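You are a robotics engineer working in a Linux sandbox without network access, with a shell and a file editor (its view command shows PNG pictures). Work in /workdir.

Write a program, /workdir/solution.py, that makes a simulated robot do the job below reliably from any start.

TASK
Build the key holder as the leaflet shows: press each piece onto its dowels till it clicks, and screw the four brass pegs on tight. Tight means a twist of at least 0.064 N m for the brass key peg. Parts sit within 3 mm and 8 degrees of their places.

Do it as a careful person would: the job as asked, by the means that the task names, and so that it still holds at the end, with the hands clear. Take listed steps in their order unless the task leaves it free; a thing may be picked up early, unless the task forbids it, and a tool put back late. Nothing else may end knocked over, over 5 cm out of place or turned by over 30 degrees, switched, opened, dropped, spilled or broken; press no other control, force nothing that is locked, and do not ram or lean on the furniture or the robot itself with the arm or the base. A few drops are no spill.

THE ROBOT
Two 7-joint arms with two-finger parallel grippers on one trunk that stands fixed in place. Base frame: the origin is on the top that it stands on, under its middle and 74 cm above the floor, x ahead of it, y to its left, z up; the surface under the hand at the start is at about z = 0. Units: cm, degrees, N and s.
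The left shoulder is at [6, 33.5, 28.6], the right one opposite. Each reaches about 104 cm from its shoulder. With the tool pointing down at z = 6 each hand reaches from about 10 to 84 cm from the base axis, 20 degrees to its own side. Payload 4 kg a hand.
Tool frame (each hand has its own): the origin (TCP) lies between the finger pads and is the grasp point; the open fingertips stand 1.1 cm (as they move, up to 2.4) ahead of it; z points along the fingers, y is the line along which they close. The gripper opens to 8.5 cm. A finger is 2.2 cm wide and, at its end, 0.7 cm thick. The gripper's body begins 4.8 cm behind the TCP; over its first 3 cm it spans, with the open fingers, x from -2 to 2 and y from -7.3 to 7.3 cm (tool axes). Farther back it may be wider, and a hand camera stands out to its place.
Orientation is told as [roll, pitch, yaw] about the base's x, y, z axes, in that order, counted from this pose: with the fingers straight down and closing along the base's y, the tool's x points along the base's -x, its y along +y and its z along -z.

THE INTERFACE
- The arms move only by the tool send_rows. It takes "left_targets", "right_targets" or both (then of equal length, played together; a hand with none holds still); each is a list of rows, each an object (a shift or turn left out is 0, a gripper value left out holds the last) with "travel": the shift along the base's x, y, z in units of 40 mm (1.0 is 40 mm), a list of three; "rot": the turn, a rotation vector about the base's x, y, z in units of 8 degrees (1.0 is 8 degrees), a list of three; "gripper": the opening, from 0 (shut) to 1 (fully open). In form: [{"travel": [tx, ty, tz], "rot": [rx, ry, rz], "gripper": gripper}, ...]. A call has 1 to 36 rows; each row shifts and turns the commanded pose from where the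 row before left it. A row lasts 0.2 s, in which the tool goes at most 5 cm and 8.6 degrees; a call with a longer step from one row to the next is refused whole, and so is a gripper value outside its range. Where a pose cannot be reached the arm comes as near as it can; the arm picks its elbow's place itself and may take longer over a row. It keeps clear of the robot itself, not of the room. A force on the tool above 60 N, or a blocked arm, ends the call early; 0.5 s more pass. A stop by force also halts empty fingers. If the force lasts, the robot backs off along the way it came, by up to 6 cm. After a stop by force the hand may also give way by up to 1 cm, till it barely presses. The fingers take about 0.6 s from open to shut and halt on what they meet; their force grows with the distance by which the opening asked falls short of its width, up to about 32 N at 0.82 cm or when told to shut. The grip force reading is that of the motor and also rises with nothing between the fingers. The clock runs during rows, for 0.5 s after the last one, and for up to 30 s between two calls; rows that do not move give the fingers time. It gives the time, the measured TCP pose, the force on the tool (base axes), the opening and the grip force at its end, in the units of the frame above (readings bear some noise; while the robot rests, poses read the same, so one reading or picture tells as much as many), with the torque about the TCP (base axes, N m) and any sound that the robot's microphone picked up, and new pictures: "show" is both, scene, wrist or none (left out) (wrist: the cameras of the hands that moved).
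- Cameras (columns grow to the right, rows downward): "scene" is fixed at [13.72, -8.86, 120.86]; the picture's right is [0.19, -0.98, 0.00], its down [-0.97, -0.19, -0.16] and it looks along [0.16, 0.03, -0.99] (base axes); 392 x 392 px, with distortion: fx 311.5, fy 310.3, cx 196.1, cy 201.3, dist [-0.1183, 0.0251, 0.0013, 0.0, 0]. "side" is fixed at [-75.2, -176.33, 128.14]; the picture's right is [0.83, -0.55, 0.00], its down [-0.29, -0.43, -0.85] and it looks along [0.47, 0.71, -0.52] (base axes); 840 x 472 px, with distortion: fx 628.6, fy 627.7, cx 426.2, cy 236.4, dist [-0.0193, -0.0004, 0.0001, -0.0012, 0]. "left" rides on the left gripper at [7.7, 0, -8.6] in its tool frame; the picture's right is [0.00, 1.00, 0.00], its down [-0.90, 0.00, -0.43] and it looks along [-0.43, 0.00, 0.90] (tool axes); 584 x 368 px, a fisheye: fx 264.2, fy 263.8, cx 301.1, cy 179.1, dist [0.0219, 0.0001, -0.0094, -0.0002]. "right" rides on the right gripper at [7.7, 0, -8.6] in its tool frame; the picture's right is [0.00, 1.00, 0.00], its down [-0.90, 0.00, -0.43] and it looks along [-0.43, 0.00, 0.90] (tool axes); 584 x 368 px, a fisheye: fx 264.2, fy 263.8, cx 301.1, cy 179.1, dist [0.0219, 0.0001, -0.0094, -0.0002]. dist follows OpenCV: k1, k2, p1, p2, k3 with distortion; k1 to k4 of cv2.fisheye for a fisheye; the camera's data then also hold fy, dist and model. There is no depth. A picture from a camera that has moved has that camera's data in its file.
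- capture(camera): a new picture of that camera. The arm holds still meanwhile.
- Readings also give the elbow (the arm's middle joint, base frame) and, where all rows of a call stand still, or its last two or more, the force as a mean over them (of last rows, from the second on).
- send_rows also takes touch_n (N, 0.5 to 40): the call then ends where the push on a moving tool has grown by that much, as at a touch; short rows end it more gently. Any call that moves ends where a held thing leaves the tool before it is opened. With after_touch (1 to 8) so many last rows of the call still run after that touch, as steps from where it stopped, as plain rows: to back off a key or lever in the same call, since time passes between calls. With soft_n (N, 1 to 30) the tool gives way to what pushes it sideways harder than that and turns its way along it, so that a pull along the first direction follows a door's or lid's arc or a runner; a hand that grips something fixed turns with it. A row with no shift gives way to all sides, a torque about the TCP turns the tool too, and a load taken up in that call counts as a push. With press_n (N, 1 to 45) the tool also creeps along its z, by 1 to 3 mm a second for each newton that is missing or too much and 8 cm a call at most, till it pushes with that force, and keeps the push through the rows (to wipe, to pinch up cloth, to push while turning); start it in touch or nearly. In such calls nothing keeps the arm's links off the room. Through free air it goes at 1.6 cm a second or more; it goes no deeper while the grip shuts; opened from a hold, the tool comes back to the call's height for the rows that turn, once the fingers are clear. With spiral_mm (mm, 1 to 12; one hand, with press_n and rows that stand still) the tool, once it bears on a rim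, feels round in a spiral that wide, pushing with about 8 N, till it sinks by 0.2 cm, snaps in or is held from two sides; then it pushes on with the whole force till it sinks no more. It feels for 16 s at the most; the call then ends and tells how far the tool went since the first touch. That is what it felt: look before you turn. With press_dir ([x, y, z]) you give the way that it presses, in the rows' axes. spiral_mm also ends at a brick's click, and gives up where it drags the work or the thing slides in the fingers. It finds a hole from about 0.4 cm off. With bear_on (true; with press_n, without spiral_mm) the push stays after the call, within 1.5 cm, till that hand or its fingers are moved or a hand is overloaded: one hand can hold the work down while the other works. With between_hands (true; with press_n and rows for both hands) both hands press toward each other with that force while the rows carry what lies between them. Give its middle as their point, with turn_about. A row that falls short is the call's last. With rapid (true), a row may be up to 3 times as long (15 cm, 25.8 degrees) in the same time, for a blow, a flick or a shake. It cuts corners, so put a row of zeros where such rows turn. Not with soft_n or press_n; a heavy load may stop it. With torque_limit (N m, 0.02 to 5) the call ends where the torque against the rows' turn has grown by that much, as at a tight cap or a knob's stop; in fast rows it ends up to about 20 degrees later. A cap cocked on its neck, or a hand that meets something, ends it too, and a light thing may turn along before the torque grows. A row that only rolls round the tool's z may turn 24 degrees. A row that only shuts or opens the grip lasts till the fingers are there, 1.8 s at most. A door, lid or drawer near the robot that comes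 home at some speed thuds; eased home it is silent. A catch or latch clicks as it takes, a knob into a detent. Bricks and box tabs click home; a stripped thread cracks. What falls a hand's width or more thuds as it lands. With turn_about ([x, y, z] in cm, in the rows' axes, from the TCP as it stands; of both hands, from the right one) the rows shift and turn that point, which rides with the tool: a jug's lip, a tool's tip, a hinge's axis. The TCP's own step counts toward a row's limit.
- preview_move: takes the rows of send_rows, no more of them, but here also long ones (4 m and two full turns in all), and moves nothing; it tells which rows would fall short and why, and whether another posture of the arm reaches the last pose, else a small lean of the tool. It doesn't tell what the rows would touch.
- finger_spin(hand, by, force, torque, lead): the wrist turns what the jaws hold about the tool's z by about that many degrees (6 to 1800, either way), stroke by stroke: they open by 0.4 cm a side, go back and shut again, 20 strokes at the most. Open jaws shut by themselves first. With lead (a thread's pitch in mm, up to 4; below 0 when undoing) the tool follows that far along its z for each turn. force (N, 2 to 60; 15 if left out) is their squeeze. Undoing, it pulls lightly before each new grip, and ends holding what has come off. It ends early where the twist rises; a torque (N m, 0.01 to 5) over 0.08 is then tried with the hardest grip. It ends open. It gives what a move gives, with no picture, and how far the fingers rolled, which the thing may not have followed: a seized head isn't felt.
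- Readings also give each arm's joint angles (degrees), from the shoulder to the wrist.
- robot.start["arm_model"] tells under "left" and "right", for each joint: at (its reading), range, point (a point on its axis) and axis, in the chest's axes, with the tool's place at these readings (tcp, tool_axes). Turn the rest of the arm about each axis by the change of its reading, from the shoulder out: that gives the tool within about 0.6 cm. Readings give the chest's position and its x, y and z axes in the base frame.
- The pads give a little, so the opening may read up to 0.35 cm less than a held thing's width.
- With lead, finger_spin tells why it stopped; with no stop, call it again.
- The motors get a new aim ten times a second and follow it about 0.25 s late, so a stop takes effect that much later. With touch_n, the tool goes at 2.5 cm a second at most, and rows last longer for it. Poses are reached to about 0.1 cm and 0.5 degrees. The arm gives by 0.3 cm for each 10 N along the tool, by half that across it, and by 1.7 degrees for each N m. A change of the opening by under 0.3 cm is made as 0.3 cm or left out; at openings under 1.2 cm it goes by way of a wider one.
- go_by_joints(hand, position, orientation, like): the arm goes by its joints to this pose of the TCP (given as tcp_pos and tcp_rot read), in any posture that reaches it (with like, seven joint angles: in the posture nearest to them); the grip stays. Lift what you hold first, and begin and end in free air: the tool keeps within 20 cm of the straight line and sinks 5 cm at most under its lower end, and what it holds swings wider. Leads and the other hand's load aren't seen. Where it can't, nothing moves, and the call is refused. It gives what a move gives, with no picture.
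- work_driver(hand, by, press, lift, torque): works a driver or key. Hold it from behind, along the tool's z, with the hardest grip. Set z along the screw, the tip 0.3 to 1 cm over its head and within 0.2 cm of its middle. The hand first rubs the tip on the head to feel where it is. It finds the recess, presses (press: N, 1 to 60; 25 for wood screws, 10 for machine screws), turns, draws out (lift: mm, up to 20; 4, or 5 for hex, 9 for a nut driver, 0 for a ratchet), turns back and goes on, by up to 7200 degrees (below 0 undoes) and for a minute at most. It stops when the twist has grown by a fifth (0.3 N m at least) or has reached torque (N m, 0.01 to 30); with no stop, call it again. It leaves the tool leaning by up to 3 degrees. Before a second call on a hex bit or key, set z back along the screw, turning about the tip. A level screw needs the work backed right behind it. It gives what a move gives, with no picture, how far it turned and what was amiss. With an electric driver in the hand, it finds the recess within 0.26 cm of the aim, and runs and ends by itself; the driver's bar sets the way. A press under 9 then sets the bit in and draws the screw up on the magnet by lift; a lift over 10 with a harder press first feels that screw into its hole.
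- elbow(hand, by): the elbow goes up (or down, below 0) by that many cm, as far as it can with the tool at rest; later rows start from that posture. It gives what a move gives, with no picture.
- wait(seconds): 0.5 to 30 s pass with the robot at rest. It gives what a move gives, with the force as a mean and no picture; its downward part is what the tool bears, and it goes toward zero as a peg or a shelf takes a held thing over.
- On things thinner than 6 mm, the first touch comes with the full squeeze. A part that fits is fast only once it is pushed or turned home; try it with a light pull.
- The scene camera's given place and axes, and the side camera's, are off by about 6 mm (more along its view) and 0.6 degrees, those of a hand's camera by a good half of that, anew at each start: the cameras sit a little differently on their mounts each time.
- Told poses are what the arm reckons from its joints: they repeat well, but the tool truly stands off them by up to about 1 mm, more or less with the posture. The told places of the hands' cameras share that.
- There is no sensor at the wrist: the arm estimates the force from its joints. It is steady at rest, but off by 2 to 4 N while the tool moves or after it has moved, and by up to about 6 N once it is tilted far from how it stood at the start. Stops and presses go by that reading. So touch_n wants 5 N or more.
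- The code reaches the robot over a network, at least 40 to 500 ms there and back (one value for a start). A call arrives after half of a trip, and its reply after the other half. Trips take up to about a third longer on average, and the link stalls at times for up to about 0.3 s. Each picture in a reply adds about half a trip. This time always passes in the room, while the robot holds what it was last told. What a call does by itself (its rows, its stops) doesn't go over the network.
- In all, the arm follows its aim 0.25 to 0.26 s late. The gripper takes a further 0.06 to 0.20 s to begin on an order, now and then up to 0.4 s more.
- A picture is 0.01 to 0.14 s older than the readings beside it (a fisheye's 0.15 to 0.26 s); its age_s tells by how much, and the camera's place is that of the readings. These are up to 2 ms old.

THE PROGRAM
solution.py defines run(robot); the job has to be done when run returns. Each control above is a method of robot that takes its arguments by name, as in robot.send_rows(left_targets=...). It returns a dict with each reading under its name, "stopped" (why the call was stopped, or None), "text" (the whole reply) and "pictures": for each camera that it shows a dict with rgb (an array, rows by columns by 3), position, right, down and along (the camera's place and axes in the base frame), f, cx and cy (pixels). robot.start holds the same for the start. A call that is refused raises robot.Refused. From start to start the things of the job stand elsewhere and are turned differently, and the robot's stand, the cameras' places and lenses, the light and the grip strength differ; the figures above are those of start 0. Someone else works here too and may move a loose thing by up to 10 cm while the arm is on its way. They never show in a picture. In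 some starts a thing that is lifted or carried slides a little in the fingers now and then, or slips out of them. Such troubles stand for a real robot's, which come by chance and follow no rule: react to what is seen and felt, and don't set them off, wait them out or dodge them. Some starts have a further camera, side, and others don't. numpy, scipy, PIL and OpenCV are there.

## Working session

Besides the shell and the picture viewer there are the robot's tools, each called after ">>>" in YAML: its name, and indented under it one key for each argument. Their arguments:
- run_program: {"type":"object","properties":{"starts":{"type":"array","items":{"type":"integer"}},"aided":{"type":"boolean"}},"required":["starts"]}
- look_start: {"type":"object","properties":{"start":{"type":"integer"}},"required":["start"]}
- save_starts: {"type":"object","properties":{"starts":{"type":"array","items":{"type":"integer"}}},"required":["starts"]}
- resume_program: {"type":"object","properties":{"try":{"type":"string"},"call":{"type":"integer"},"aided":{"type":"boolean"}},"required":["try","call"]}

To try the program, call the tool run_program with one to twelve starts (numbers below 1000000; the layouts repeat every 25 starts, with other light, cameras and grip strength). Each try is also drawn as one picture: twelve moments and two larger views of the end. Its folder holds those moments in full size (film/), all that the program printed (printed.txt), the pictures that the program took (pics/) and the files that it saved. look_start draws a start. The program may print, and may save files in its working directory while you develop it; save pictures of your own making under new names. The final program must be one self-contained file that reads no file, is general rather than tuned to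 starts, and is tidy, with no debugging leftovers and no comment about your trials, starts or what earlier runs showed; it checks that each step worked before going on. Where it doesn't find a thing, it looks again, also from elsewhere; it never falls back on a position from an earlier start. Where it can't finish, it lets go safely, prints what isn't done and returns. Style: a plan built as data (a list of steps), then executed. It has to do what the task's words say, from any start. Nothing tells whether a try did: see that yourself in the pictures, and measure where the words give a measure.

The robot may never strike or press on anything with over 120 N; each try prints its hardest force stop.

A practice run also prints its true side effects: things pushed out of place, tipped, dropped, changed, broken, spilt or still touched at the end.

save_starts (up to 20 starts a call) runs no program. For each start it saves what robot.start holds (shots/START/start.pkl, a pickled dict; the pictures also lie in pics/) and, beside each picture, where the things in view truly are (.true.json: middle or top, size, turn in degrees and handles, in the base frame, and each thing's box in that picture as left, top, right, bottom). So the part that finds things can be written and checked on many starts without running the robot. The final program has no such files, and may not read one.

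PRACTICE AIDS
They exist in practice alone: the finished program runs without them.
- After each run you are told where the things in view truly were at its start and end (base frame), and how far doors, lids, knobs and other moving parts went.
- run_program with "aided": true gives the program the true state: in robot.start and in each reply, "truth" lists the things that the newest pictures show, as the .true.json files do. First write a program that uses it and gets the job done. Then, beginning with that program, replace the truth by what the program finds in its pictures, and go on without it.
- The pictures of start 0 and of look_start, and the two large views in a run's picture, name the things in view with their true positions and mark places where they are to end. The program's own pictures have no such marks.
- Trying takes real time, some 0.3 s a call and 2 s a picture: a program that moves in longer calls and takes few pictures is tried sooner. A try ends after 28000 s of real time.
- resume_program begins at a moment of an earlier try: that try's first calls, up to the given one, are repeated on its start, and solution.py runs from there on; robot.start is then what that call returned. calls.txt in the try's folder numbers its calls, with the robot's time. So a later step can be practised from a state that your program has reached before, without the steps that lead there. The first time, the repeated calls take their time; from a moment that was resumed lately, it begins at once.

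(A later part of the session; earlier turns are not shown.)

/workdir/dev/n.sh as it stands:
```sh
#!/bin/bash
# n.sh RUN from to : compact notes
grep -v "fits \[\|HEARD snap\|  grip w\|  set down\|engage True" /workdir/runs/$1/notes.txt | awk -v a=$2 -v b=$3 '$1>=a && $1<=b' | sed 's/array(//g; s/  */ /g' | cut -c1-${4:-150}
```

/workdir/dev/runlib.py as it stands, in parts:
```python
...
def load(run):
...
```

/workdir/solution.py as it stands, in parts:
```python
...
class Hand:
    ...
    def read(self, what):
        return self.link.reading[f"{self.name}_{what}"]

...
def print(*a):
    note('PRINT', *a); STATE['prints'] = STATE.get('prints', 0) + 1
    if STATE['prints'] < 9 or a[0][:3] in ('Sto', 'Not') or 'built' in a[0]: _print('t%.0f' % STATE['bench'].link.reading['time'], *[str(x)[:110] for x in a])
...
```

>>> run_program:
  starts: [2017,2081,2076,2009,2084,2052,2045,2030,2057,2091,2079,1028]

```text
start 2017: the program ran to its end; ended at 2121 s after 905 calls; force stops 0; side effects: none; picture: runs/043_start2017/film.png
truly, at the start (base frame, cm): miniature ledge middle [39.5, 21.5, 1.6], turned -15.0 degrees; miniature roof middle [35.5, -19.0, 2.0], turned -14.0 degrees; miniature shelf middle [38.3, 32.7, 0.7], turned -96.0 degrees; miniature stove middle [29.7, 44.5, 1.1], turned 6.0 degrees; miniature pot middle [20.6, 30.2, 1.0], turned -5.0 degrees; miniature mortar middle [20.8, 49.9, 1.1], turned -179.0 degrees; miniature pestle middle [40.6, 46.6, 0.9], turned 168.0 degrees; miniature door middle [28.3, 32.4, 0.8], turned -169.0 degrees; miniature window middle [49.1, -37.1, 0.8], turned 40.0 degrees; miniature water jar middle [42.6, -39.8, 1.0], turned -169.0 degrees; miniature cheese middle [23.7, -45.8, 0.9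], turned -109.0 degrees; miniature sieve middle [12.9, -46.5, 0.8], turned 155.0 degrees; brass key peg middle [37.5, -33.9, 1.0], turned 178.0 degrees; brass key peg middle [13.1, -22.4, 1.0], turned -59.0 degrees; brass key peg middle [64.5, -28.9, 1.0], turned 72.0 degrees; brass key peg middle [28.5, -32.9, 1.0], turned 89.0 degrees
truly, at the end (base frame, cm): miniature ledge middle [25.6, 1.0, 2.8], turned -90.0 degrees; miniature roof middle [42.4, 0.9, 3.2], turned 90.0 degrees; miniature shelf middle [34.8, 8.1, 2.5], turned 90.0 degrees; miniature stove middle [28.3, 8.8, 2.3], turned -91.0 degrees; miniature pot middle [31.6, 8.7, 2.2], turned -90.0 degrees; miniature mortar middle [28.6, 0.8, 2.3], turned -90.0 degrees; miniature pestle middle [33.8, 0.7, 2.1], turned 89.0 degrees; miniature door middle [30.5, -7.5, 2.0], turned -90.0 degrees; miniature window middle [39.1, -7.5, 2.0], turned 90.0 degrees; miniature water jar middle [37.5, 5.7, 2.2], turned -91.0 degrees; miniature cheese middle [36.9, 10.7, 2.1], turned -81.0 degrees; miniature sieve middle [39.4, -0.5, 2.0], turned -91.0 degrees; brass key peg middle [21.3, -2.0, 2.9], turned -137.0 degrees; brass key peg middle [21.4, 10.0, 2.9], turned -169.0 degrees; brass key peg middle [21.3, -8.0, 2.9], turned -131.0 degrees; brass key peg middle [21.4, 4.0, 2.9], turned 129.0 degrees
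t155 Trying again, as the window slipped out of the fingers.
t291 Trying again, as the window does not sit in the fingers as it was taken.
t474 The brass peg is not where it was.
t735 Trying again, as the brass peg slipped out of the fingers.
t828 Trying again, as the brass peg slipped out of the fingers.
t1588 Trying again, as the mortar slipped out of the fingers.
t1636 Trying again, as the mortar slipped out of the fingers.
t1655 The mortar is not where it was.
t2120 The key holder is built.
clicks 12

start 2081: the program ran to its end; ended at 1810 s after 755 calls; force stops 0; side effects: none; picture: runs/043_start2081/film.png
truly, at the start (base frame, cm): miniature ledge middle [35.5, 24.1, 1.6], turned -3.0 degrees; miniature roof middle [35.5, -14.0, 2.0], turned -13.0 degrees; miniature shelf middle [51.7, 44.1, 0.7], turned 95.0 degrees; miniature stove middle [23.8, 35.9, 1.1], turned 112.0 degrees; miniature pot middle [41.0, 28.6, 1.0], turned 10.0 degrees; miniature mortar middle [24.2, 46.7, 1.1], turned 131.0 degrees; miniature pestle middle [49.9, 54.0, 0.9], turned 107.0 degrees; miniature door middle [37.4, 38.7, 0.8], turned 137.0 degrees; miniature window middle [29.2, -27.1, 0.8], turned -3.0 degrees; miniature water jar middle [27.6, -40.4, 1.0], turned 169.0 degrees; miniature cheese middle [21.4, -46.5, 0.9], turned -106.0 degrees; miniature sieve middle [40.3, -32.2, 0.8], turned 142.0 degrees; brass key peg middle [46.9, -28.1, 1.0], turned -33.0 degrees; brass key peg middle [58.6, -30.6, 1.0], turned -166.0 degrees; brass key peg middle [45.3, -38.7, 1.0], turned -156.0 degrees; brass key peg middle [14.8, -26.0, 1.0], turned 118.0 degrees
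truly, at the end (base frame, cm): miniature ledge middle [25.5, 6.0, 2.8], turned -90.0 degrees; miniature roof middle [42.3, 6.0, 3.2], turned 90.0 degrees; miniature shelf middle [34.7, 13.2, 2.5], turned -90.0 degrees; miniature stove middle [28.2, 13.8, 2.3], turned -90.0 degrees; miniature pot middle [31.5, 13.8, 2.2], turned -90.0 degrees; miniature mortar middle [28.5, 5.8, 2.3], turned -90.0 degrees; miniature pestle middle [33.7, 5.8, 2.1], turned 90.0 degrees; miniature door middle [30.5, -2.4, 2.0], turned 90.0 degrees; miniature window middle [39.1, -2.4, 2.0], turned 90.0 degrees; miniature water jar middle [37.4, 10.8, 2.2], turned -91.0 degrees; miniature cheese middle [36.8, 15.8, 2.1], turned -71.0 degrees; miniature sieve middle [39.3, 4.6, 2.0], turned 180.0 degrees; brass key peg middle [21.3, 9.0, 2.9], turned -141.0 degrees; brass key peg middle [21.3, -3.0, 2.9], turned -131.0 degrees; brass key peg middle [21.3, 3.0, 2.9], turned -117.0 degrees; brass key peg middle [21.3, 15.0, 2.9], turned 175.0 degrees
t262 The brass peg is not where it was.
t292 The brass peg is not where it was.
t316 Trying again, as the left hand finds no free way.
t1809 The key holder is built.
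clicks 12

start 2076: the program ran to its end; ended at 1809 s after 679 calls; force stops 0; side effects: none; picture: runs/043_start2076/film.png
truly, at the start (base frame, cm): miniature ledge middle [26.6, 17.9, 1.6], turned 2.0 degrees; miniature roof middle [35.5, -19.0, 2.0], turned -14.0 degrees; miniature shelf middle [26.6, 25.0, 0.7], turned -159.0 degrees; miniature stove middle [23.0, 37.6, 1.1], turned -55.0 degrees; miniature pot middle [15.2, 38.5, 1.0], turned -124.0 degrees; miniature mortar middle [61.3, 29.3, 1.1], turned 58.0 degrees; miniature pestle middle [46.4, 34.8, 0.9], turned -133.0 degrees; miniature door middle [39.3, 25.7, 0.8], turned -160.0 degrees; miniature window middle [25.5, -43.1, 0.8], turned -41.0 degrees; miniature water jar middle [29.6, -51.3, 1.0], turned -146.0 degrees; miniature cheese middle [43.2, -36.8, 0.9], turned 172.0 degrees; miniature sieve middle [62.9, -30.3, 0.8], turned -137.0 degrees; brass key peg middle [36.5, -35.8, 1.0], turned -157.0 degrees; brass key peg middle [14.0, -18.5, 1.0], turned -93.0 degrees; brass key peg middle [44.8, -46.4, 1.0], turned 14.0 degrees; brass key peg middle [34.5, -41.1, 1.0], turned 83.0 degrees
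truly, at the end (base frame, cm): miniature ledge middle [25.5, 1.0, 2.8], turned -90.0 degrees; miniature roof middle [42.3, 0.9, 3.2], turned 90.0 degrees; miniature shelf middle [34.7, 8.1, 2.5], turned 90.0 degrees; miniature stove middle [28.2, 8.8, 2.3], turned -90.0 degrees; miniature pot middle [31.5, 8.7, 2.2], turned -90.0 degrees; miniature mortar middle [28.5, 0.8, 2.3], turned -90.0 degrees; miniature pestle middle [33.7, 0.7, 2.1], turned -91.0 degrees; miniature door middle [30.5, -7.5, 2.0], turned 90.0 degrees; miniature window middle [39.1, -7.5, 2.0], turned 90.0 degrees; miniature water jar middle [37.4, 5.7, 2.2], turned -90.0 degrees; miniature cheese middle [36.9, 10.7, 2.1], turned 170.0 degrees; miniature sieve middle [39.3, -0.5, 2.0], turned -91.0 degrees; brass key peg middle [21.3, 4.0, 2.9], turned -102.0 degrees; brass key peg middle [21.4, 10.0, 2.9], turned -120.0 degrees; brass key peg middle [21.3, -8.0, 2.9], turned -113.0 degrees; brass key peg middle [21.3, -2.0, 2.9], turned -118.0 degrees
t890 Trying again, as the fingers did not get the brass peg as meant.
t897 The brass peg is not where it was.
t1808 The key holder is built.
clicks 12

start 2009: the program ran to its end; ended at 1919 s after 801 calls; force stops 0; side effects: none; picture: runs/043_start2009/film.png
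truly, at the start (base frame, cm): miniature ledge middle [34.3, 21.8, 1.6], turned -1.0 degrees; miniature roof middle [35.5, -19.0, 2.0], turned -14.0 degrees; miniature shelf middle [47.1, 44.4, 0.7], turned -111.0 degrees; miniature stove middle [15.5, 24.8, 1.1], turned 140.0 degrees; miniature pot middle [18.9, 37.9, 1.0], turned -160.0 degrees; miniature mortar middle [34.2, 41.4, 1.1], turned 28.0 degrees; miniature pestle middle [34.5, 26.9, 0.9], turned -143.0 degrees; miniature door middle [50.7, 31.5, 0.8], turned -16.0 degrees; miniature window middle [17.4, -33.5, 0.8], turned -156.0 degrees; miniature water jar middle [47.5, -29.7, 1.0], turned 161.0 degrees; miniature cheese middle [31.6, -37.5, 0.9], turned -93.0 degrees; miniature sieve middle [16.2, -52.6, 0.8], turned 106.0 degrees; brass key peg middle [36.6, -36.5, 1.0], turned 110.0 degrees; brass key peg middle [42.9, -36.6, 1.0], turned -1.0 degrees; brass key peg middle [56.9, -25.3, 1.0], turned 10.0 degrees; brass key peg middle [27.4, -43.3, 1.0], turned 111.0 degrees
truly, at the end (base frame, cm): miniature ledge middle [25.5, 1.0, 2.8], turned 90.0 degrees; miniature roof middle [42.3, 0.9, 3.2], turned 90.0 degrees; miniature shelf middle [34.8, 8.1, 2.5], turned 90.0 degrees; miniature stove middle [28.3, 8.8, 2.3], turned -90.0 degrees; miniature pot middle [31.6, 8.8, 2.2], turned -91.0 degrees; miniature mortar middle [28.5, 0.8, 2.3], turned -90.0 degrees; miniature pestle middle [33.7, 0.7, 2.1], turned -91.0 degrees; miniature door middle [30.5, -7.4, 2.0], turned -90.0 degrees; miniature window middle [39.1, -7.5, 2.0], turned -90.0 degrees; miniature water jar middle [37.5, 5.7, 2.2], turned -90.0 degrees; miniature cheese middle [36.9, 10.7, 2.1], turned -80.0 degrees; miniature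 sieve middle [39.3, -0.5, 2.0], turned 179.0 degrees; brass key peg middle [21.4, 10.0, 2.9], turned -117.0 degrees; brass key peg middle [21.4, 4.0, 2.9], turned -141.0 degrees; brass key peg middle [21.3, -8.0, 2.9], turned -157.0 degrees; brass key peg middle [21.3, -2.0, 2.9], turned -132.0 degrees
t211 The door is not where it was.
t1427 Trying again, as the mortar does not sit in the fingers as it was taken.
t1918 The key holder is built.
clicks 12

start 2084: the program ran to its end; ended at 1848 s after 768 calls; force stops 0; side effects: none; picture: runs/043_start2084/film.png
truly, at the start (base frame, cm): miniature ledge middle [34.3, 21.8, 1.6], turned -1.0 degrees; miniature roof middle [35.5, -19.0, 2.0], turned -14.0 degrees; miniature shelf middle [47.1, 44.4, 0.7], turned -111.0 degrees; miniature stove middle [15.5, 24.8, 1.1], turned 140.0 degrees; miniature pot middle [18.9, 37.9, 1.0], turned -160.0 degrees; miniature mortar middle [34.2, 41.4, 1.1], turned 28.0 degrees; miniature pestle middle [34.5, 26.9, 0.9], turned -143.0 degrees; miniature door middle [50.7, 31.5, 0.8], turned -16.0 degrees; miniature window middle [17.4, -33.5, 0.8], turned -156.0 degrees; miniature water jar middle [47.5, -29.7, 1.0], turned 161.0 degrees; miniature cheese middle [31.6, -37.5, 0.9], turned -93.0 degrees; miniature sieve middle [16.2, -52.6, 0.8], turned 106.0 degrees; brass key peg middle [36.6, -36.5, 1.0], turned 110.0 degrees; brass key peg middle [42.9, -36.6, 1.0], turned -1.0 degrees; brass key peg middle [56.9, -25.3, 1.0], turned 10.0 degrees; brass key peg middle [27.4, -43.3, 1.0], turned 111.0 degrees
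truly, at the end (base frame, cm): miniature ledge middle [25.5, 1.0, 2.8], turned 90.0 degrees; miniature roof middle [42.3, 1.0, 3.2], turned 90.0 degrees; miniature shelf middle [34.7, 8.2, 2.5], turned 90.0 degrees; miniature stove middle [28.2, 8.8, 2.3], turned -90.0 degrees; miniature pot middle [31.5, 8.8, 2.2], turned -91.0 degrees; miniature mortar middle [28.5, 0.8, 2.3], turned -90.0 degrees; miniature pestle middle [33.7, 0.8, 2.1], turned -89.0 degrees; miniature door middle [30.5, -7.4, 2.0], turned -90.0 degrees; miniature window middle [39.1, -7.4, 2.0], turned -90.0 degrees; miniature water jar middle [37.4, 5.8, 2.2], turned -91.0 degrees; miniature cheese middle [36.8, 10.8, 2.1], turned -82.0 degrees; miniature sieve middle [39.3, -0.4, 2.0], turned -179.0 degrees; brass key peg middle [21.3, 10.0, 2.9], turned -98.0 degrees; brass key peg middle [21.3, 4.0, 2.9], turned -94.0 degrees; brass key peg middle [21.3, -8.0, 2.9], turned -160.0 degrees; brass key peg middle [21.3, -2.0, 2.9], turned -134.0 degrees
t302 Trying again, as the brass peg slipped out of the fingers.
t1258 Trying again, as the pot slipped out of the fingers.
t1565 Trying again, as the ledge slipped out of the fingers.
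t1847 The key holder is built.
clicks 12

start 2052: the program ran to its end; ended at 1636 s after 742 calls; force stops 0; side effects: none; picture: runs/043_start2052/film.png
truly, at the start (base frame, cm): miniature ledge middle [45.4, 21.8, 1.6], turned -31.0 degrees; miniature roof middle [35.5, -19.0, 2.0], turned -14.0 degrees; miniature shelf middle [21.8, 38.6, 0.7], turned 121.0 degrees; miniature stove middle [36.5, 51.1, 1.1], turned 33.0 degrees; miniature pot middle [30.9, 38.7, 1.0], turned 16.0 degrees; miniature mortar middle [62.4, 37.5, 1.1], turned -68.0 degrees; miniature pestle middle [22.0, 17.6, 0.9], turned -129.0 degrees; miniature door middle [66.4, 24.9, 0.8], turned 97.0 degrees; miniature window middle [35.2, -37.2, 0.8], turned -61.0 degrees; miniature water jar middle [26.3, -38.0, 1.0], turned -109.0 degrees; miniature cheese middle [44.6, -39.5, 0.9], turned 8.0 degrees; miniature sieve middle [27.8, -50.3, 0.8], turned -141.0 degrees; brass key peg middle [15.3, -34.2, 1.0], turned -140.0 degrees; brass key peg middle [47.4, -29.1, 1.0], turned -170.0 degrees; brass key peg middle [24.6, -29.2, 1.0], turned -176.0 degrees; brass key peg middle [32.4, -29.9, 1.0], turned -153.0 degrees
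truly, at the end (base frame, cm): miniature ledge middle [25.5, 1.0, 2.8], turned -90.0 degrees; miniature roof middle [42.3, 0.9, 3.2], turned 90.0 degrees; miniature shelf middle [34.7, 8.2, 2.5], turned 90.0 degrees; miniature stove middle [28.2, 8.8, 2.3], turned -90.0 degrees; miniature pot middle [31.5, 8.8, 2.2], turned -90.0 degrees; miniature mortar middle [28.5, 0.8, 2.3], turned -90.0 degrees; miniature pestle middle [33.7, 0.8, 2.1], turned -89.0 degrees; miniature door middle [30.5, -7.4, 2.0], turned 90.0 degrees; miniature window middle [39.1, -7.5, 2.0], turned -91.0 degrees; miniature water jar middle [37.4, 5.7, 2.2], turned -89.0 degrees; miniature cheese middle [36.8, 10.8, 2.1], turned 21.0 degrees; miniature sieve middle [39.3, -0.5, 2.0], turned -91.0 degrees; brass key peg middle [21.3, -2.0, 2.9], turned -151.0 degrees; brass key peg middle [21.3, -8.0, 2.9], turned -139.0 degrees; brass key peg middle [21.3, 10.0, 2.9], turned -103.0 degrees; brass key peg middle [21.3, 4.0, 2.9], turned -116.0 degrees
t1412 Trying again, as the shelf slipped out of the fingers.
t1636 The key holder is built.
clicks 12

start 2045: the program ran to its end; ended at 1812 s after 748 calls; force stops 0; side effects: none; picture: runs/043_start2045/film.png
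truly, at the start (base frame, cm): miniature ledge middle [26.4, 24.1, 1.6], turned -5.0 degrees; miniature roof middle [35.5, -14.0, 2.0], turned -14.0 degrees; miniature shelf middle [51.9, 46.1, 0.7], turned 40.0 degrees; miniature stove middle [35.3, 36.6, 1.1], turned 37.0 degrees; miniature pot middle [25.2, 40.5, 1.0], turned 72.0 degrees; miniature mortar middle [25.6, 30.6, 1.1], turned -158.0 degrees; miniature pestle middle [39.3, 29.8, 0.9], turned 73.0 degrees; miniature door middle [39.0, 46.9, 0.8], turned 164.0 degrees; miniature window middle [58.7, -28.7, 0.8], turned 4.0 degrees; miniature water jar middle [45.9, -34.6, 1.0], turned 175.0 degrees; miniature cheese middle [54.8, -22.9, 0.9], turned -172.0 degrees; miniature sieve middle [24.0, -46.2, 0.8], turned 128.0 degrees; brass key peg middle [29.6, -34.4, 1.0], turned 40.0 degrees; brass key peg middle [40.0, -30.5, 1.0], turned 61.0 degrees; brass key peg middle [40.0, -25.0, 1.0], turned 17.0 degrees; brass key peg middle [34.2, -27.3, 1.0], turned 23.0 degrees
truly, at the end (base frame, cm): miniature ledge middle [25.5, 6.0, 2.8], turned -90.0 degrees; miniature roof middle [42.3, 5.9, 3.2], turned 90.0 degrees; miniature shelf middle [34.7, 13.1, 2.5], turned -90.0 degrees; miniature stove middle [28.2, 13.8, 2.3], turned -90.0 degrees; miniature pot middle [31.5, 13.7, 2.2], turned -90.0 degrees; miniature mortar middle [28.5, 5.8, 2.3], turned -90.0 degrees; miniature pestle middle [33.7, 5.7, 2.1], turned 90.0 degrees; miniature door middle [30.4, -2.4, 2.0], turned 89.0 degrees; miniature window middle [39.0, -2.5, 2.0], turned 90.0 degrees; miniature water jar middle [37.4, 10.7, 2.2], turned -90.0 degrees; miniature cheese middle [36.8, 15.7, 2.1], turned 100.0 degrees; miniature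 sieve middle [39.3, 4.5, 2.0], turned -180.0 degrees; brass key peg middle [21.3, 3.0, 2.9], turned -79.0 degrees; brass key peg middle [21.2, -3.0, 2.9], turned -135.0 degrees; brass key peg middle [21.3, 15.0, 2.9], turned -106.0 degrees; brass key peg middle [21.3, 9.0, 2.9], turned -96.0 degrees
t1398 Trying again, as the mortar slipped out of the fingers.
t1811 The key holder is built.
clicks 12

start 2030: the program ran to its end; ended at 1652 s after 714 calls; force stops 0; side effects: none; picture: runs/043_start2030/film.png
truly, at the start (base frame, cm): miniature ledge middle [42.5, 40.4, 1.6], turned -4.0 degrees; miniature roof middle [35.5, 1.0, 2.0], turned -14.0 degrees; miniature shelf middle [12.7, 53.3, 0.7], turned 112.0 degrees; miniature stove middle [30.0, 50.4, 1.1], turned -112.0 degrees; miniature pot middle [37.4, 65.1, 1.0], turned 103.0 degrees; miniature mortar middle [50.4, 57.1, 1.1], turned -121.0 degrees; miniature pestle middle [20.1, 71.6, 0.9], turned 39.0 degrees; miniature door middle [39.6, 50.2, 0.8], turned -75.0 degrees; miniature window middle [14.6, -2.2, 0.8], turned 38.0 degrees; miniature water jar middle [25.2, -10.5, 1.0], turned 150.0 degrees; miniature cheese middle [52.9, -2.6, 0.9], turned 145.0 degrees; miniature sieve middle [44.5, -9.6, 0.8], turned -95.0 degrees; brass key peg middle [55.6, -16.0, 1.0], turned 107.0 degrees; brass key peg middle [33.9, -19.6, 1.0], turned 1.0 degrees; brass key peg middle [34.6, -28.2, 1.0], turned -7.0 degrees; brass key peg middle [42.3, -20.8, 1.0], turned 83.0 degrees
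truly, at the end (base frame, cm): miniature ledge middle [25.5, 21.0, 2.8], turned -90.0 degrees; miniature roof middle [42.3, 21.0, 3.2], turned -90.0 degrees; miniature shelf middle [34.7, 28.2, 2.5], turned 90.0 degrees; miniature stove middle [28.2, 28.8, 2.3], turned -90.0 degrees; miniature pot middle [31.5, 28.8, 2.2], turned -91.0 degrees; miniature mortar middle [28.5, 20.8, 2.3], turned -90.0 degrees; miniature pestle middle [33.7, 20.8, 2.1], turned -90.0 degrees; miniature door middle [30.5, 12.6, 2.0], turned -90.0 degrees; miniature window middle [39.1, 12.6, 2.0], turned 90.0 degrees; miniature water jar middle [37.4, 25.8, 2.2], turned -91.0 degrees; miniature cheese middle [36.8, 30.8, 2.1], turned -164.0 degrees; miniature sieve middle [39.3, 19.6, 2.0], turned -92.0 degrees; brass key peg middle [21.3, 12.0, 2.9], turned -101.0 degrees; brass key peg middle [21.3, 30.0, 2.9], turned -106.0 degrees; brass key peg middle [21.3, 18.0, 2.9], turned -80.0 degrees; brass key peg middle [21.3, 24.0, 2.9], turned -102.0 degrees
t104 Looking from elsewhere: the left hand finds no free way.
t1651 The key holder is built.
clicks 12

start 2057: the program ran to its end; ended at 1871 s after 758 calls; force stops 0; side effects: none; picture: runs/043_start2057/film.png
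truly, at the start (base frame, cm): miniature ledge middle [28.3, 42.2, 0.7], turned -3.0 degrees; miniature roof middle [35.5, 1.0, 2.0], turned -13.0 degrees; miniature shelf middle [16.7, 48.9, 0.7], turned 178.0 degrees; miniature stove middle [32.9, 66.9, 1.1], turned -64.0 degrees; miniature pot middle [46.1, 40.3, 1.0], turned 169.0 degrees; miniature mortar middle [58.8, 50.6, 1.1], turned -88.0 degrees; miniature pestle middle [13.4, 61.8, 0.9], turned -74.0 degrees; miniature door middle [47.1, 71.2, 0.8], turned -96.0 degrees; miniature window middle [13.2, -16.1, 0.8], turned -108.0 degrees; miniature water jar middle [32.1, -17.5, 1.0], turned 158.0 degrees; miniature cheese middle [37.4, -22.7, 0.9], turned -113.0 degrees; miniature sieve middle [53.5, -28.1, 0.8], turned -99.0 degrees; brass key peg middle [45.1, -21.5, 1.0], turned -39.0 degrees; brass key peg middle [49.7, -14.7, 1.0], turned 37.0 degrees; brass key peg middle [12.1, -1.7, 1.0], turned 38.0 degrees; brass key peg middle [37.7, -28.9, 1.0], turned 114.0 degrees
truly, at the end (base frame, cm): miniature ledge middle [25.5, 21.0, 2.8], turned 90.0 degrees; miniature roof middle [42.3, 21.0, 3.2], turned -90.0 degrees; miniature shelf middle [34.8, 28.2, 2.5], turned 90.0 degrees; miniature stove middle [28.3, 28.8, 2.3], turned -90.0 degrees; miniature pot middle [31.6, 28.8, 2.2], turned -91.0 degrees; miniature mortar middle [28.5, 20.8, 2.3], turned -90.0 degrees; miniature pestle middle [33.8, 20.8, 2.1], turned -90.0 degrees; miniature door middle [30.5, 12.6, 2.0], turned -90.0 degrees; miniature window middle [39.1, 12.6, 2.0], turned -90.0 degrees; miniature water jar middle [37.5, 25.8, 2.2], turned -88.0 degrees; miniature cheese middle [36.9, 30.8, 2.1], turned -55.0 degrees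; miniature sieve middle [39.3, 19.6, 2.0], turned 0.0 degrees; brass key peg middle [21.3, 18.0, 2.9], turned -101.0 degrees; brass key peg middle [21.3, 24.0, 2.9], turned -145.0 degrees; brass key peg middle [21.4, 30.0, 2.9], turned -154.0 degrees; brass key peg middle [21.3, 12.0, 2.9], turned 167.0 degrees
t91 Looking from elsewhere: the left hand finds no free way.
t1870 The key holder is built.
clicks 12

start 2091: the program ran to its end; ended at 1642 s after 747 calls; force stops 0; side effects: none; picture: runs/043_start2091/film.png
truly, at the start (base frame, cm): miniature ledge middle [29.1, 14.3, 1.6], turned 8.0 degrees; miniature roof middle [35.5, -24.0, 2.0], turned -14.0 degrees; miniature shelf middle [51.8, 26.9, 0.7], turned 105.0 degrees; miniature stove middle [37.8, 39.7, 1.1], turned 20.0 degrees; miniature pot middle [28.6, 27.1, 1.0], turned -163.0 degrees; miniature mortar middle [27.1, 45.4, 1.1], turned -32.0 degrees; miniature pestle middle [25.7, 36.3, 0.9], turned 65.0 degrees; miniature door middle [37.3, 49.6, 0.8], turned -116.0 degrees; miniature window middle [32.9, -57.5, 0.8], turned -173.0 degrees; miniature water jar middle [56.6, -44.4, 1.0], turned -125.0 degrees; miniature cheese middle [27.1, -39.1, 0.9], turned 0.0 degrees; miniature sieve middle [62.6, -34.6, 0.8], turned 44.0 degrees; brass key peg middle [16.5, -52.6, 1.0], turned -157.0 degrees; brass key peg middle [21.7, -41.6, 1.0], turned -55.0 degrees; brass key peg middle [41.9, -38.6, 1.0], turned 180.0 degrees; brass key peg middle [36.3, -48.8, 1.0], turned -87.0 degrees
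truly, at the end (base frame, cm): miniature ledge middle [25.5, -4.1, 2.8], turned 90.0 degrees; miniature roof middle [42.3, -4.1, 3.2], turned 90.0 degrees; miniature shelf middle [34.8, 3.1, 2.5], turned 91.0 degrees; miniature stove middle [28.3, 3.7, 2.3], turned -90.0 degrees; miniature pot middle [31.6, 3.7, 2.2], turned -90.0 degrees; miniature mortar middle [28.5, -4.3, 2.3], turned -90.0 degrees; miniature pestle middle [33.7, -4.3, 2.1], turned 89.0 degrees; miniature door middle [30.5, -12.5, 2.0], turned -90.0 degrees; miniature window middle [39.1, -12.5, 2.0], turned -90.0 degrees; miniature water jar middle [37.5, 0.7, 2.2], turned -91.0 degrees; miniature cheese middle [36.9, 5.7, 2.1], turned 19.0 degrees; miniature sieve middle [39.3, -5.5, 2.0], turned -179.0 degrees; brass key peg middle [21.3, -13.1, 2.9], turned -70.0 degrees; brass key peg middle [21.4, 4.9, 2.9], turned -78.0 degrees; brass key peg middle [21.4, -1.1, 2.9], turned -134.0 degrees; brass key peg middle [21.3, -7.1, 2.9], turned -111.0 degrees
t44 Looking from elsewhere: the left hand finds no free way.
t111 Looking from elsewhere: the right hand finds no free way.
t1174 Trying again, as the pestle slipped out of the fingers.
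t1642 The key holder is built.
clicks 12

start 2079: the program ran to its end; ended at 1991 s after 883 calls; force stops 0; side effects: none; picture: runs/043_start2079/film.png
truly, at the start (base frame, cm): miniature ledge middle [37.0, 25.0, 1.6], turned -17.0 degrees; miniature roof middle [35.5, -14.0, 2.0], turned -14.0 degrees; miniature shelf middle [21.5, 35.7, 0.7], turned -12.0 degrees; miniature stove middle [21.3, 48.9, 1.1], turned 8.0 degrees; miniature pot middle [43.7, 36.9, 1.0], turned -140.0 degrees; miniature mortar middle [57.9, 33.4, 1.1], turned -161.0 degrees; miniature pestle middle [57.1, 40.8, 0.9], turned -92.0 degrees; miniature door middle [36.4, 45.6, 0.8], turned 149.0 degrees; miniature window middle [23.5, -34.4, 0.8], turned -47.0 degrees; miniature water jar middle [19.9, -26.0, 1.0], turned -30.0 degrees; miniature cheese middle [46.5, -39.7, 0.9], turned 118.0 degrees; miniature sieve middle [40.9, -37.6, 0.8], turned 2.0 degrees; brass key peg middle [21.6, -47.4, 1.0], turned -39.0 degrees; brass key peg middle [33.8, -44.0, 1.0], turned -127.0 degrees; brass key peg middle [27.5, -24.6, 1.0], turned -90.0 degrees; brass key peg middle [51.0, -44.1, 1.0], turned 1.0 degrees
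truly, at the end (base frame, cm): miniature ledge middle [25.5, 6.0, 2.8], turned -90.0 degrees; miniature roof middle [42.3, 5.9, 3.2], turned 90.0 degrees; miniature shelf middle [34.7, 13.1, 2.5], turned -90.0 degrees; miniature stove middle [28.2, 13.8, 2.3], turned -90.0 degrees; miniature pot middle [31.5, 13.8, 2.2], turned -91.0 degrees; miniature mortar middle [28.5, 5.8, 2.3], turned -91.0 degrees; miniature pestle middle [33.7, 5.7, 2.1], turned -90.0 degrees; miniature door middle [30.5, -2.4, 2.0], turned 90.0 degrees; miniature window middle [39.1, -2.5, 2.0], turned 90.0 degrees; miniature water jar middle [37.4, 10.7, 2.2], turned -91.0 degrees; miniature cheese middle [36.8, 15.7, 2.1], turned 124.0 degrees; miniature sieve middle [39.3, 4.5, 2.0], turned 179.0 degrees; brass key peg middle [21.3, 3.0, 2.9], turned -78.0 degrees; brass key peg middle [21.3, 9.0, 2.9], turned 38.0 degrees; brass key peg middle [21.3, 15.0, 2.9], turned 75.0 degrees; brass key peg middle [21.3, -3.0, 2.9], turned -157.0 degrees
t92 Looking from elsewhere: the left hand finds no free way.
t290 Trying again, as the brass peg slipped out of the fingers.
t524 Trying again, as the brass peg slipped out of the fingers.
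t1158 Trying again, as the sieve slipped out of the fingers.
t1192 The sieve is not where it was.
t1210 The sieve is not where it was.
t1247 The sieve is not where it was.
t1582 Trying again, as the roof slipped out of the fingers.
t1991 The key holder is built.
clicks 12

start 1028: the program ran to its end; ended at 1846 s after 792 calls; force stops 0; side effects: none; picture: runs/043_start1028/film.png
truly, at the start (base frame, cm): miniature ledge middle [41.2, 27.5, 1.6], turned -1.0 degrees; miniature roof middle [35.5, -14.0, 2.0], turned -13.0 degrees; miniature shelf middle [19.3, 31.7, 0.7], turned -10.0 degrees; miniature stove middle [17.2, 53.1, 1.1], turned 150.0 degrees; miniature pot middle [28.7, 36.7, 1.0], turned -146.0 degrees; miniature mortar middle [52.1, 45.0, 1.1], turned 83.0 degrees; miniature pestle middle [39.1, 46.5, 0.9], turned 97.0 degrees; miniature door middle [18.3, 42.7, 0.8], turned 17.0 degrees; miniature window middle [30.3, -25.9, 0.8], turned 129.0 degrees; miniature water jar middle [53.6, -42.0, 1.0], turned -126.0 degrees; miniature cheese middle [11.4, -25.2, 0.9], turned 156.0 degrees; miniature sieve middle [14.2, -33.3, 0.8], turned 162.0 degrees; brass key peg middle [43.9, -29.2, 1.0], turned 160.0 degrees; brass key peg middle [28.1, -35.3, 1.0], turned -143.0 degrees; brass key peg middle [35.9, -33.4, 1.0], turned -147.0 degrees; brass key peg middle [47.6, -39.5, 1.0], turned 22.0 degrees
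truly, at the end (base frame, cm): miniature ledge middle [25.5, 6.0, 2.8], turned -90.0 degrees; miniature roof middle [42.3, 6.0, 3.2], turned 90.0 degrees; miniature shelf middle [34.7, 13.2, 2.5], turned -90.0 degrees; miniature stove middle [28.2, 13.8, 2.3], turned -90.0 degrees; miniature pot middle [31.5, 13.8, 2.2], turned -90.0 degrees; miniature mortar middle [28.5, 5.8, 2.3], turned -90.0 degrees; miniature pestle middle [33.7, 5.8, 2.1], turned 90.0 degrees; miniature door middle [30.5, -2.4, 2.0], turned -90.0 degrees; miniature window middle [39.1, -2.4, 2.0], turned 90.0 degrees; miniature water jar middle [37.4, 10.8, 2.2], turned -90.0 degrees; miniature cheese middle [36.8, 15.8, 2.1], turned 180.0 degrees; miniature sieve middle [39.3, 4.6, 2.0], turned -90.0 degrees; brass key peg middle [21.3, 15.0, 2.9], turned -127.0 degrees; brass key peg middle [21.3, 9.0, 2.9], turned -96.0 degrees; brass key peg middle [21.3, 3.0, 2.9], turned -114.0 degrees; brass key peg middle [21.3, -3.0, 2.9], turned -138.0 degrees
t46 Looking from elsewhere: the right hand finds no free way.
t95 Looking from elsewhere: the left hand finds no free way.
t237 Trying again, as the fingers did not get the door as meant.
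t241 The door is not where it was.
t1270 Trying again, as the mortar slipped out of the fingers.
t1616 Trying again, as something is in the way of the shelf.
t1846 The key holder is built.
clicks 12
```

```bash
cd /workdir; diff -r src src_v22 && echo "src == v22"; wc -l solution.py; ls runs | tail -14 | tr '\n' ' '; echo; export OMP_NUM_THREADS=1 OPENBLAS_NUM_THREADS=1; cat > dev/t104.py <<'E'
import pickle,glob,sys,re,numpy as np
for pat in sys.argv[1:]:
    for r in sorted(glob.glob('/workdir/runs/'+pat)):
        C=pickle.load(open(r+'/calls.pkl','rb')); N=open(r+'/notes.txt').read()
        F=max(np.linalg.norm(c[3][h+'_force']) for c in C for h in ('left','right') if h+'_force' in c[3])
        pegs=re.findall(r'screwed None (\d+)\S* (\[.*\])',N)
        heard=[str(c[3]['heard']) for c in C if c[3].get('heard')]
        odd={h[:25]:sum(x[:25]==h[:25] for x in heard) for h in heard if 'snap' not in h and 'click' not in h}
        print(r.split('/')[-1],'Fmax %.0f'%F,'pegs',[(int(a),b.count('twist')) for a,b in pegs],odd)
E
python dev/t104.py '037_*' '043_*'; python - <<'E'
import pickle
C=pickle.load(open('/workdir/runs/043_start2081/calls.pkl','rb'))
print([c[3]['stopped'] for c in C if c[1]=='finger_spin' and c[3]['stopped']][:2])
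E
dev/n.sh 043_start2081 250 345 170; dev/n.sh 043_start2079 1150 1300 150
```

```text
src == v22
2446 solution.py
037_start70 037_start72 043_start1028 043_start2009 043_start2017 043_start2030 043_start2045 043_start2052 043_start2057 043_start2076 043_start2079 043_start2081 043_start2084 043_start2091 
037_start1000 Fmax 33 pegs [(1048, 1), (1082, 1), (1047, 1), (1047, 1)] {}
037_start1008 Fmax 15 pegs [(1082, 1), (1081, 1), (1082, 1), (1082, 1)] {}
037_start50 Fmax 33 pegs [(1048, 1), (1048, 1), (1082, 1), (1048, 1)] {}
037_start51 Fmax 15 pegs [(1082, 1), (1047, 1), (1048, 1), (1048, 1)] {}
037_start52 Fmax 33 pegs [(1048, 1), (1082, 1), (1047, 1), (1082, 1)] {}
037_start53 Fmax 2 pegs [] {}
037_start54 Fmax 15 pegs [(1048, 1), (1048, 1), (1048, 1), (1047, 1)] {}
037_start55 Fmax 30 pegs [(1048, 1), (1048, 1), (1047, 1), (1082, 1)] {}
037_start56 Fmax 31 pegs [(1048, 1), (1048, 1), (1048, 1), (1047, 1)] {}
037_start57 Fmax 33 pegs [(1047, 1), (1048, 1), (1048, 1), (1048, 1)] {}
037_start70 Fmax 31 pegs [(1047, 1), (1047, 1), (1048, 1), (1048, 1)] {}
037_start72 Fmax 47 pegs [(1048, 1), (1062, 1), (1048, 1), (1048, 1)] {'pop': 1}
043_start1028 Fmax 14 pegs [(1048, 1), (1048, 1), (1048, 1), (1048, 1)] {}
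043_start2009 Fmax 34 pegs [(1047, 1), (1048, 1), (1047, 1), (1082, 1)] {}
043_start2017 Fmax 14 pegs [(1054, 1), (1048, 1), (1048, 1), (1082, 1)] {}
043_start2030 Fmax 32 pegs [(1053, 1), (1047, 1), (1048, 1), (1082, 1)] {}
043_start2045 Fmax 34 pegs [(1082, 1), (1048, 1), (1048, 1), (1082, 1)] {}
043_start2052 Fmax 14 pegs [(1048, 1), (1081, 1), (1082, 1), (1048, 1)] {}
043_start2057 Fmax 33 pegs [(1047, 1), (1048, 1), (1048, 1), (1047, 1)] {}
043_start2076 Fmax 12 pegs [(1048, 1), (1048, 1), (1058, 1), (1048, 1)] {}
043_start2079 Fmax 15 pegs [(1047, 1), (1048, 1), (1082, 1), (1048, 1)] {}
043_start2081 Fmax 31 pegs [(1048, 1), (1047, 1), (1048, 1), (1047, 1)] {}
043_start2084 Fmax 13 pegs [(1048, 1), (1047, 1), (1048, 1), (1082, 1)] {}
043_start2091 Fmax 15 pegs [(1048, 1), (1048, 1), (1082, 1), (1054, 1)] {}
['the twist at the wrist rose to the torque asked for', 'the twist at the wrist rose to the torque asked for']
 255 c123 p25 press {'press_n': 7, 'press_dir': [0, 0, -1]} went [ 6.42 0.03 -2.79] 0.10 F [-4.5, 2.2, 7.5] 
 262 c127 p26 PRINT The brass peg is not where it was.
 262 c127 p26 sight brass peg ('0.74', [-6.27, 0.31, -0. ]), '')
 271 c130 p27 sight brass peg ('0.81', [-0.1 , -0.09, 0. ]), '')
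 271 c130 p27 drag brass peg drag right at [ 15.37 -25.73 0.95] r13 t121 l40 w0.00 -> [ 22.37 -25.73 0.95] t110 c3.9
 282 c134 p27 press {'press_n': 7, 'press_dir': [0, 0, -1]} went [ 0.04 6.36 -2.76] 0.20 F [-5.8, 1.3, 8.5] 
 292 c138 p28 PRINT The brass peg is not where it was.
 292 c138 p28 sight brass peg ('0.65', [-6.38, 0.54, -0. ]), '')
 305 c143 p29 sight brass peg ('0.72', [-0.07, 0. , -0. ]), '')
 305 c143 p29 take brass peg set down left at [ 15.92 -25.2 0.95] r60 t194 l0 w2.00 -> [ 40.36 -20.98 0.95] t171 c9.5
 316 c147 p29 PRINT Trying again, as the left hand finds no free way.
 340 c159 p30 sight brass peg ('0.73', [ 0.03, -0.04, -0.1 ]), '')
 340 c159 p30 take brass peg set down right at [ 40.39 -21.02 0.95] r36 t287 l20 w2.00 -> [ 40.29 -50.98 1.7 ] t245 c8.0
1158 c438 p54 PRINT Trying again, as the sieve slipped out of the fingers.
1158 c438 p54 search sieve
1161 c441 p55 found 0.64 [31.7 1.15 3.06] 90
1177 c446 p56 holes True
1177 c446 p56 sight sieve ('0.78', [-0.01, 0.23, 0.01]), 'FALLEN tilt 90')
1192 c451 p57 holes False
1192 c451 p57 PRINT The sieve is not where it was.
1192 c451 p57 sight sieve None
1192 c451 p57 search sieve
1197 c454 p58 found 0.58 [31.75 1.13 3.04] 90
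1210 c457 p59 holes False
1210 c457 p59 PRINT The sieve is not where it was.
1210 c457 p59 sight sieve None
1210 c457 p59 search sieve
1215 c460 p60 found 0.48 [31.76 1.14 3.15] 90
1232 c465 p61 holes False
1232 c465 p61 sight sieve ('0.87', [-0.08, 0.25, -0.18]), 'FALLEN tilt 90')
1247 c470 p62 holes False
1247 c470 p62 PRINT The sieve is not where it was.
1247 c470 p62 sight sieve None
1247 c470 p62 search sieve
1264 c478 p64 found 0.46 [31.77 1.33 3.05] 90
1271 c481 p65 holes True
1271 c481 p65 sight sieve ('0.85', [-0.07, -0. , 0.03]), 'FALLEN tilt 90')
1271 c481 p65 take sieve set down left at [31.7 1.33 3.09] r41 t168 l2 w3.80 -> [39.54 47.03 1.9 ] t124 c1.0
```

```bash
cd /workdir; ls; cat dev/build.sh; wc -l src/*.py; grep -n "drags" -r src
```

```text
__pycache__
dev
pics
runs
shots
solution.py
src
src_v13
src_v14
src_v15
src_v16
src_v17
src_v18
src_v19
src_v20
src_v21
src_v22
start0
summ.py
summ2.py
#!/bin/bash
# usage: build.sh files...  -> solution.py
cat "$@" > /workdir/solution.py && python -m py_compile /workdir/solution.py && wc -l /workdir/solution.py
   185 src/a_geom.py
   108 src/b_kit.py
    93 src/bb_gripper.py
   276 src/c_view.py
   241 src/d_hand.py
    94 src/e_room.py
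   241 src/ee_parts.py
   336 src/f_bench.py
   257 src/g_plan.py
   196 src/h_take.py
   231 src/i_fit.py
    86 src/j_run.py
  2344 total
src/g_plan.py:218:    def drags(self, part):
src/g_plan.py:245:        rest, picks, drags = part.settled if part.askew else part, self.picks(part, grips(part, LEANS))[:5], self.drags(part)
src/g_plan.py:246:        yield from (drag for drag in drags if all(drag.cost + 4 < move.cost for move in picks))
src/g_plan.py:257:        yield from drags
```

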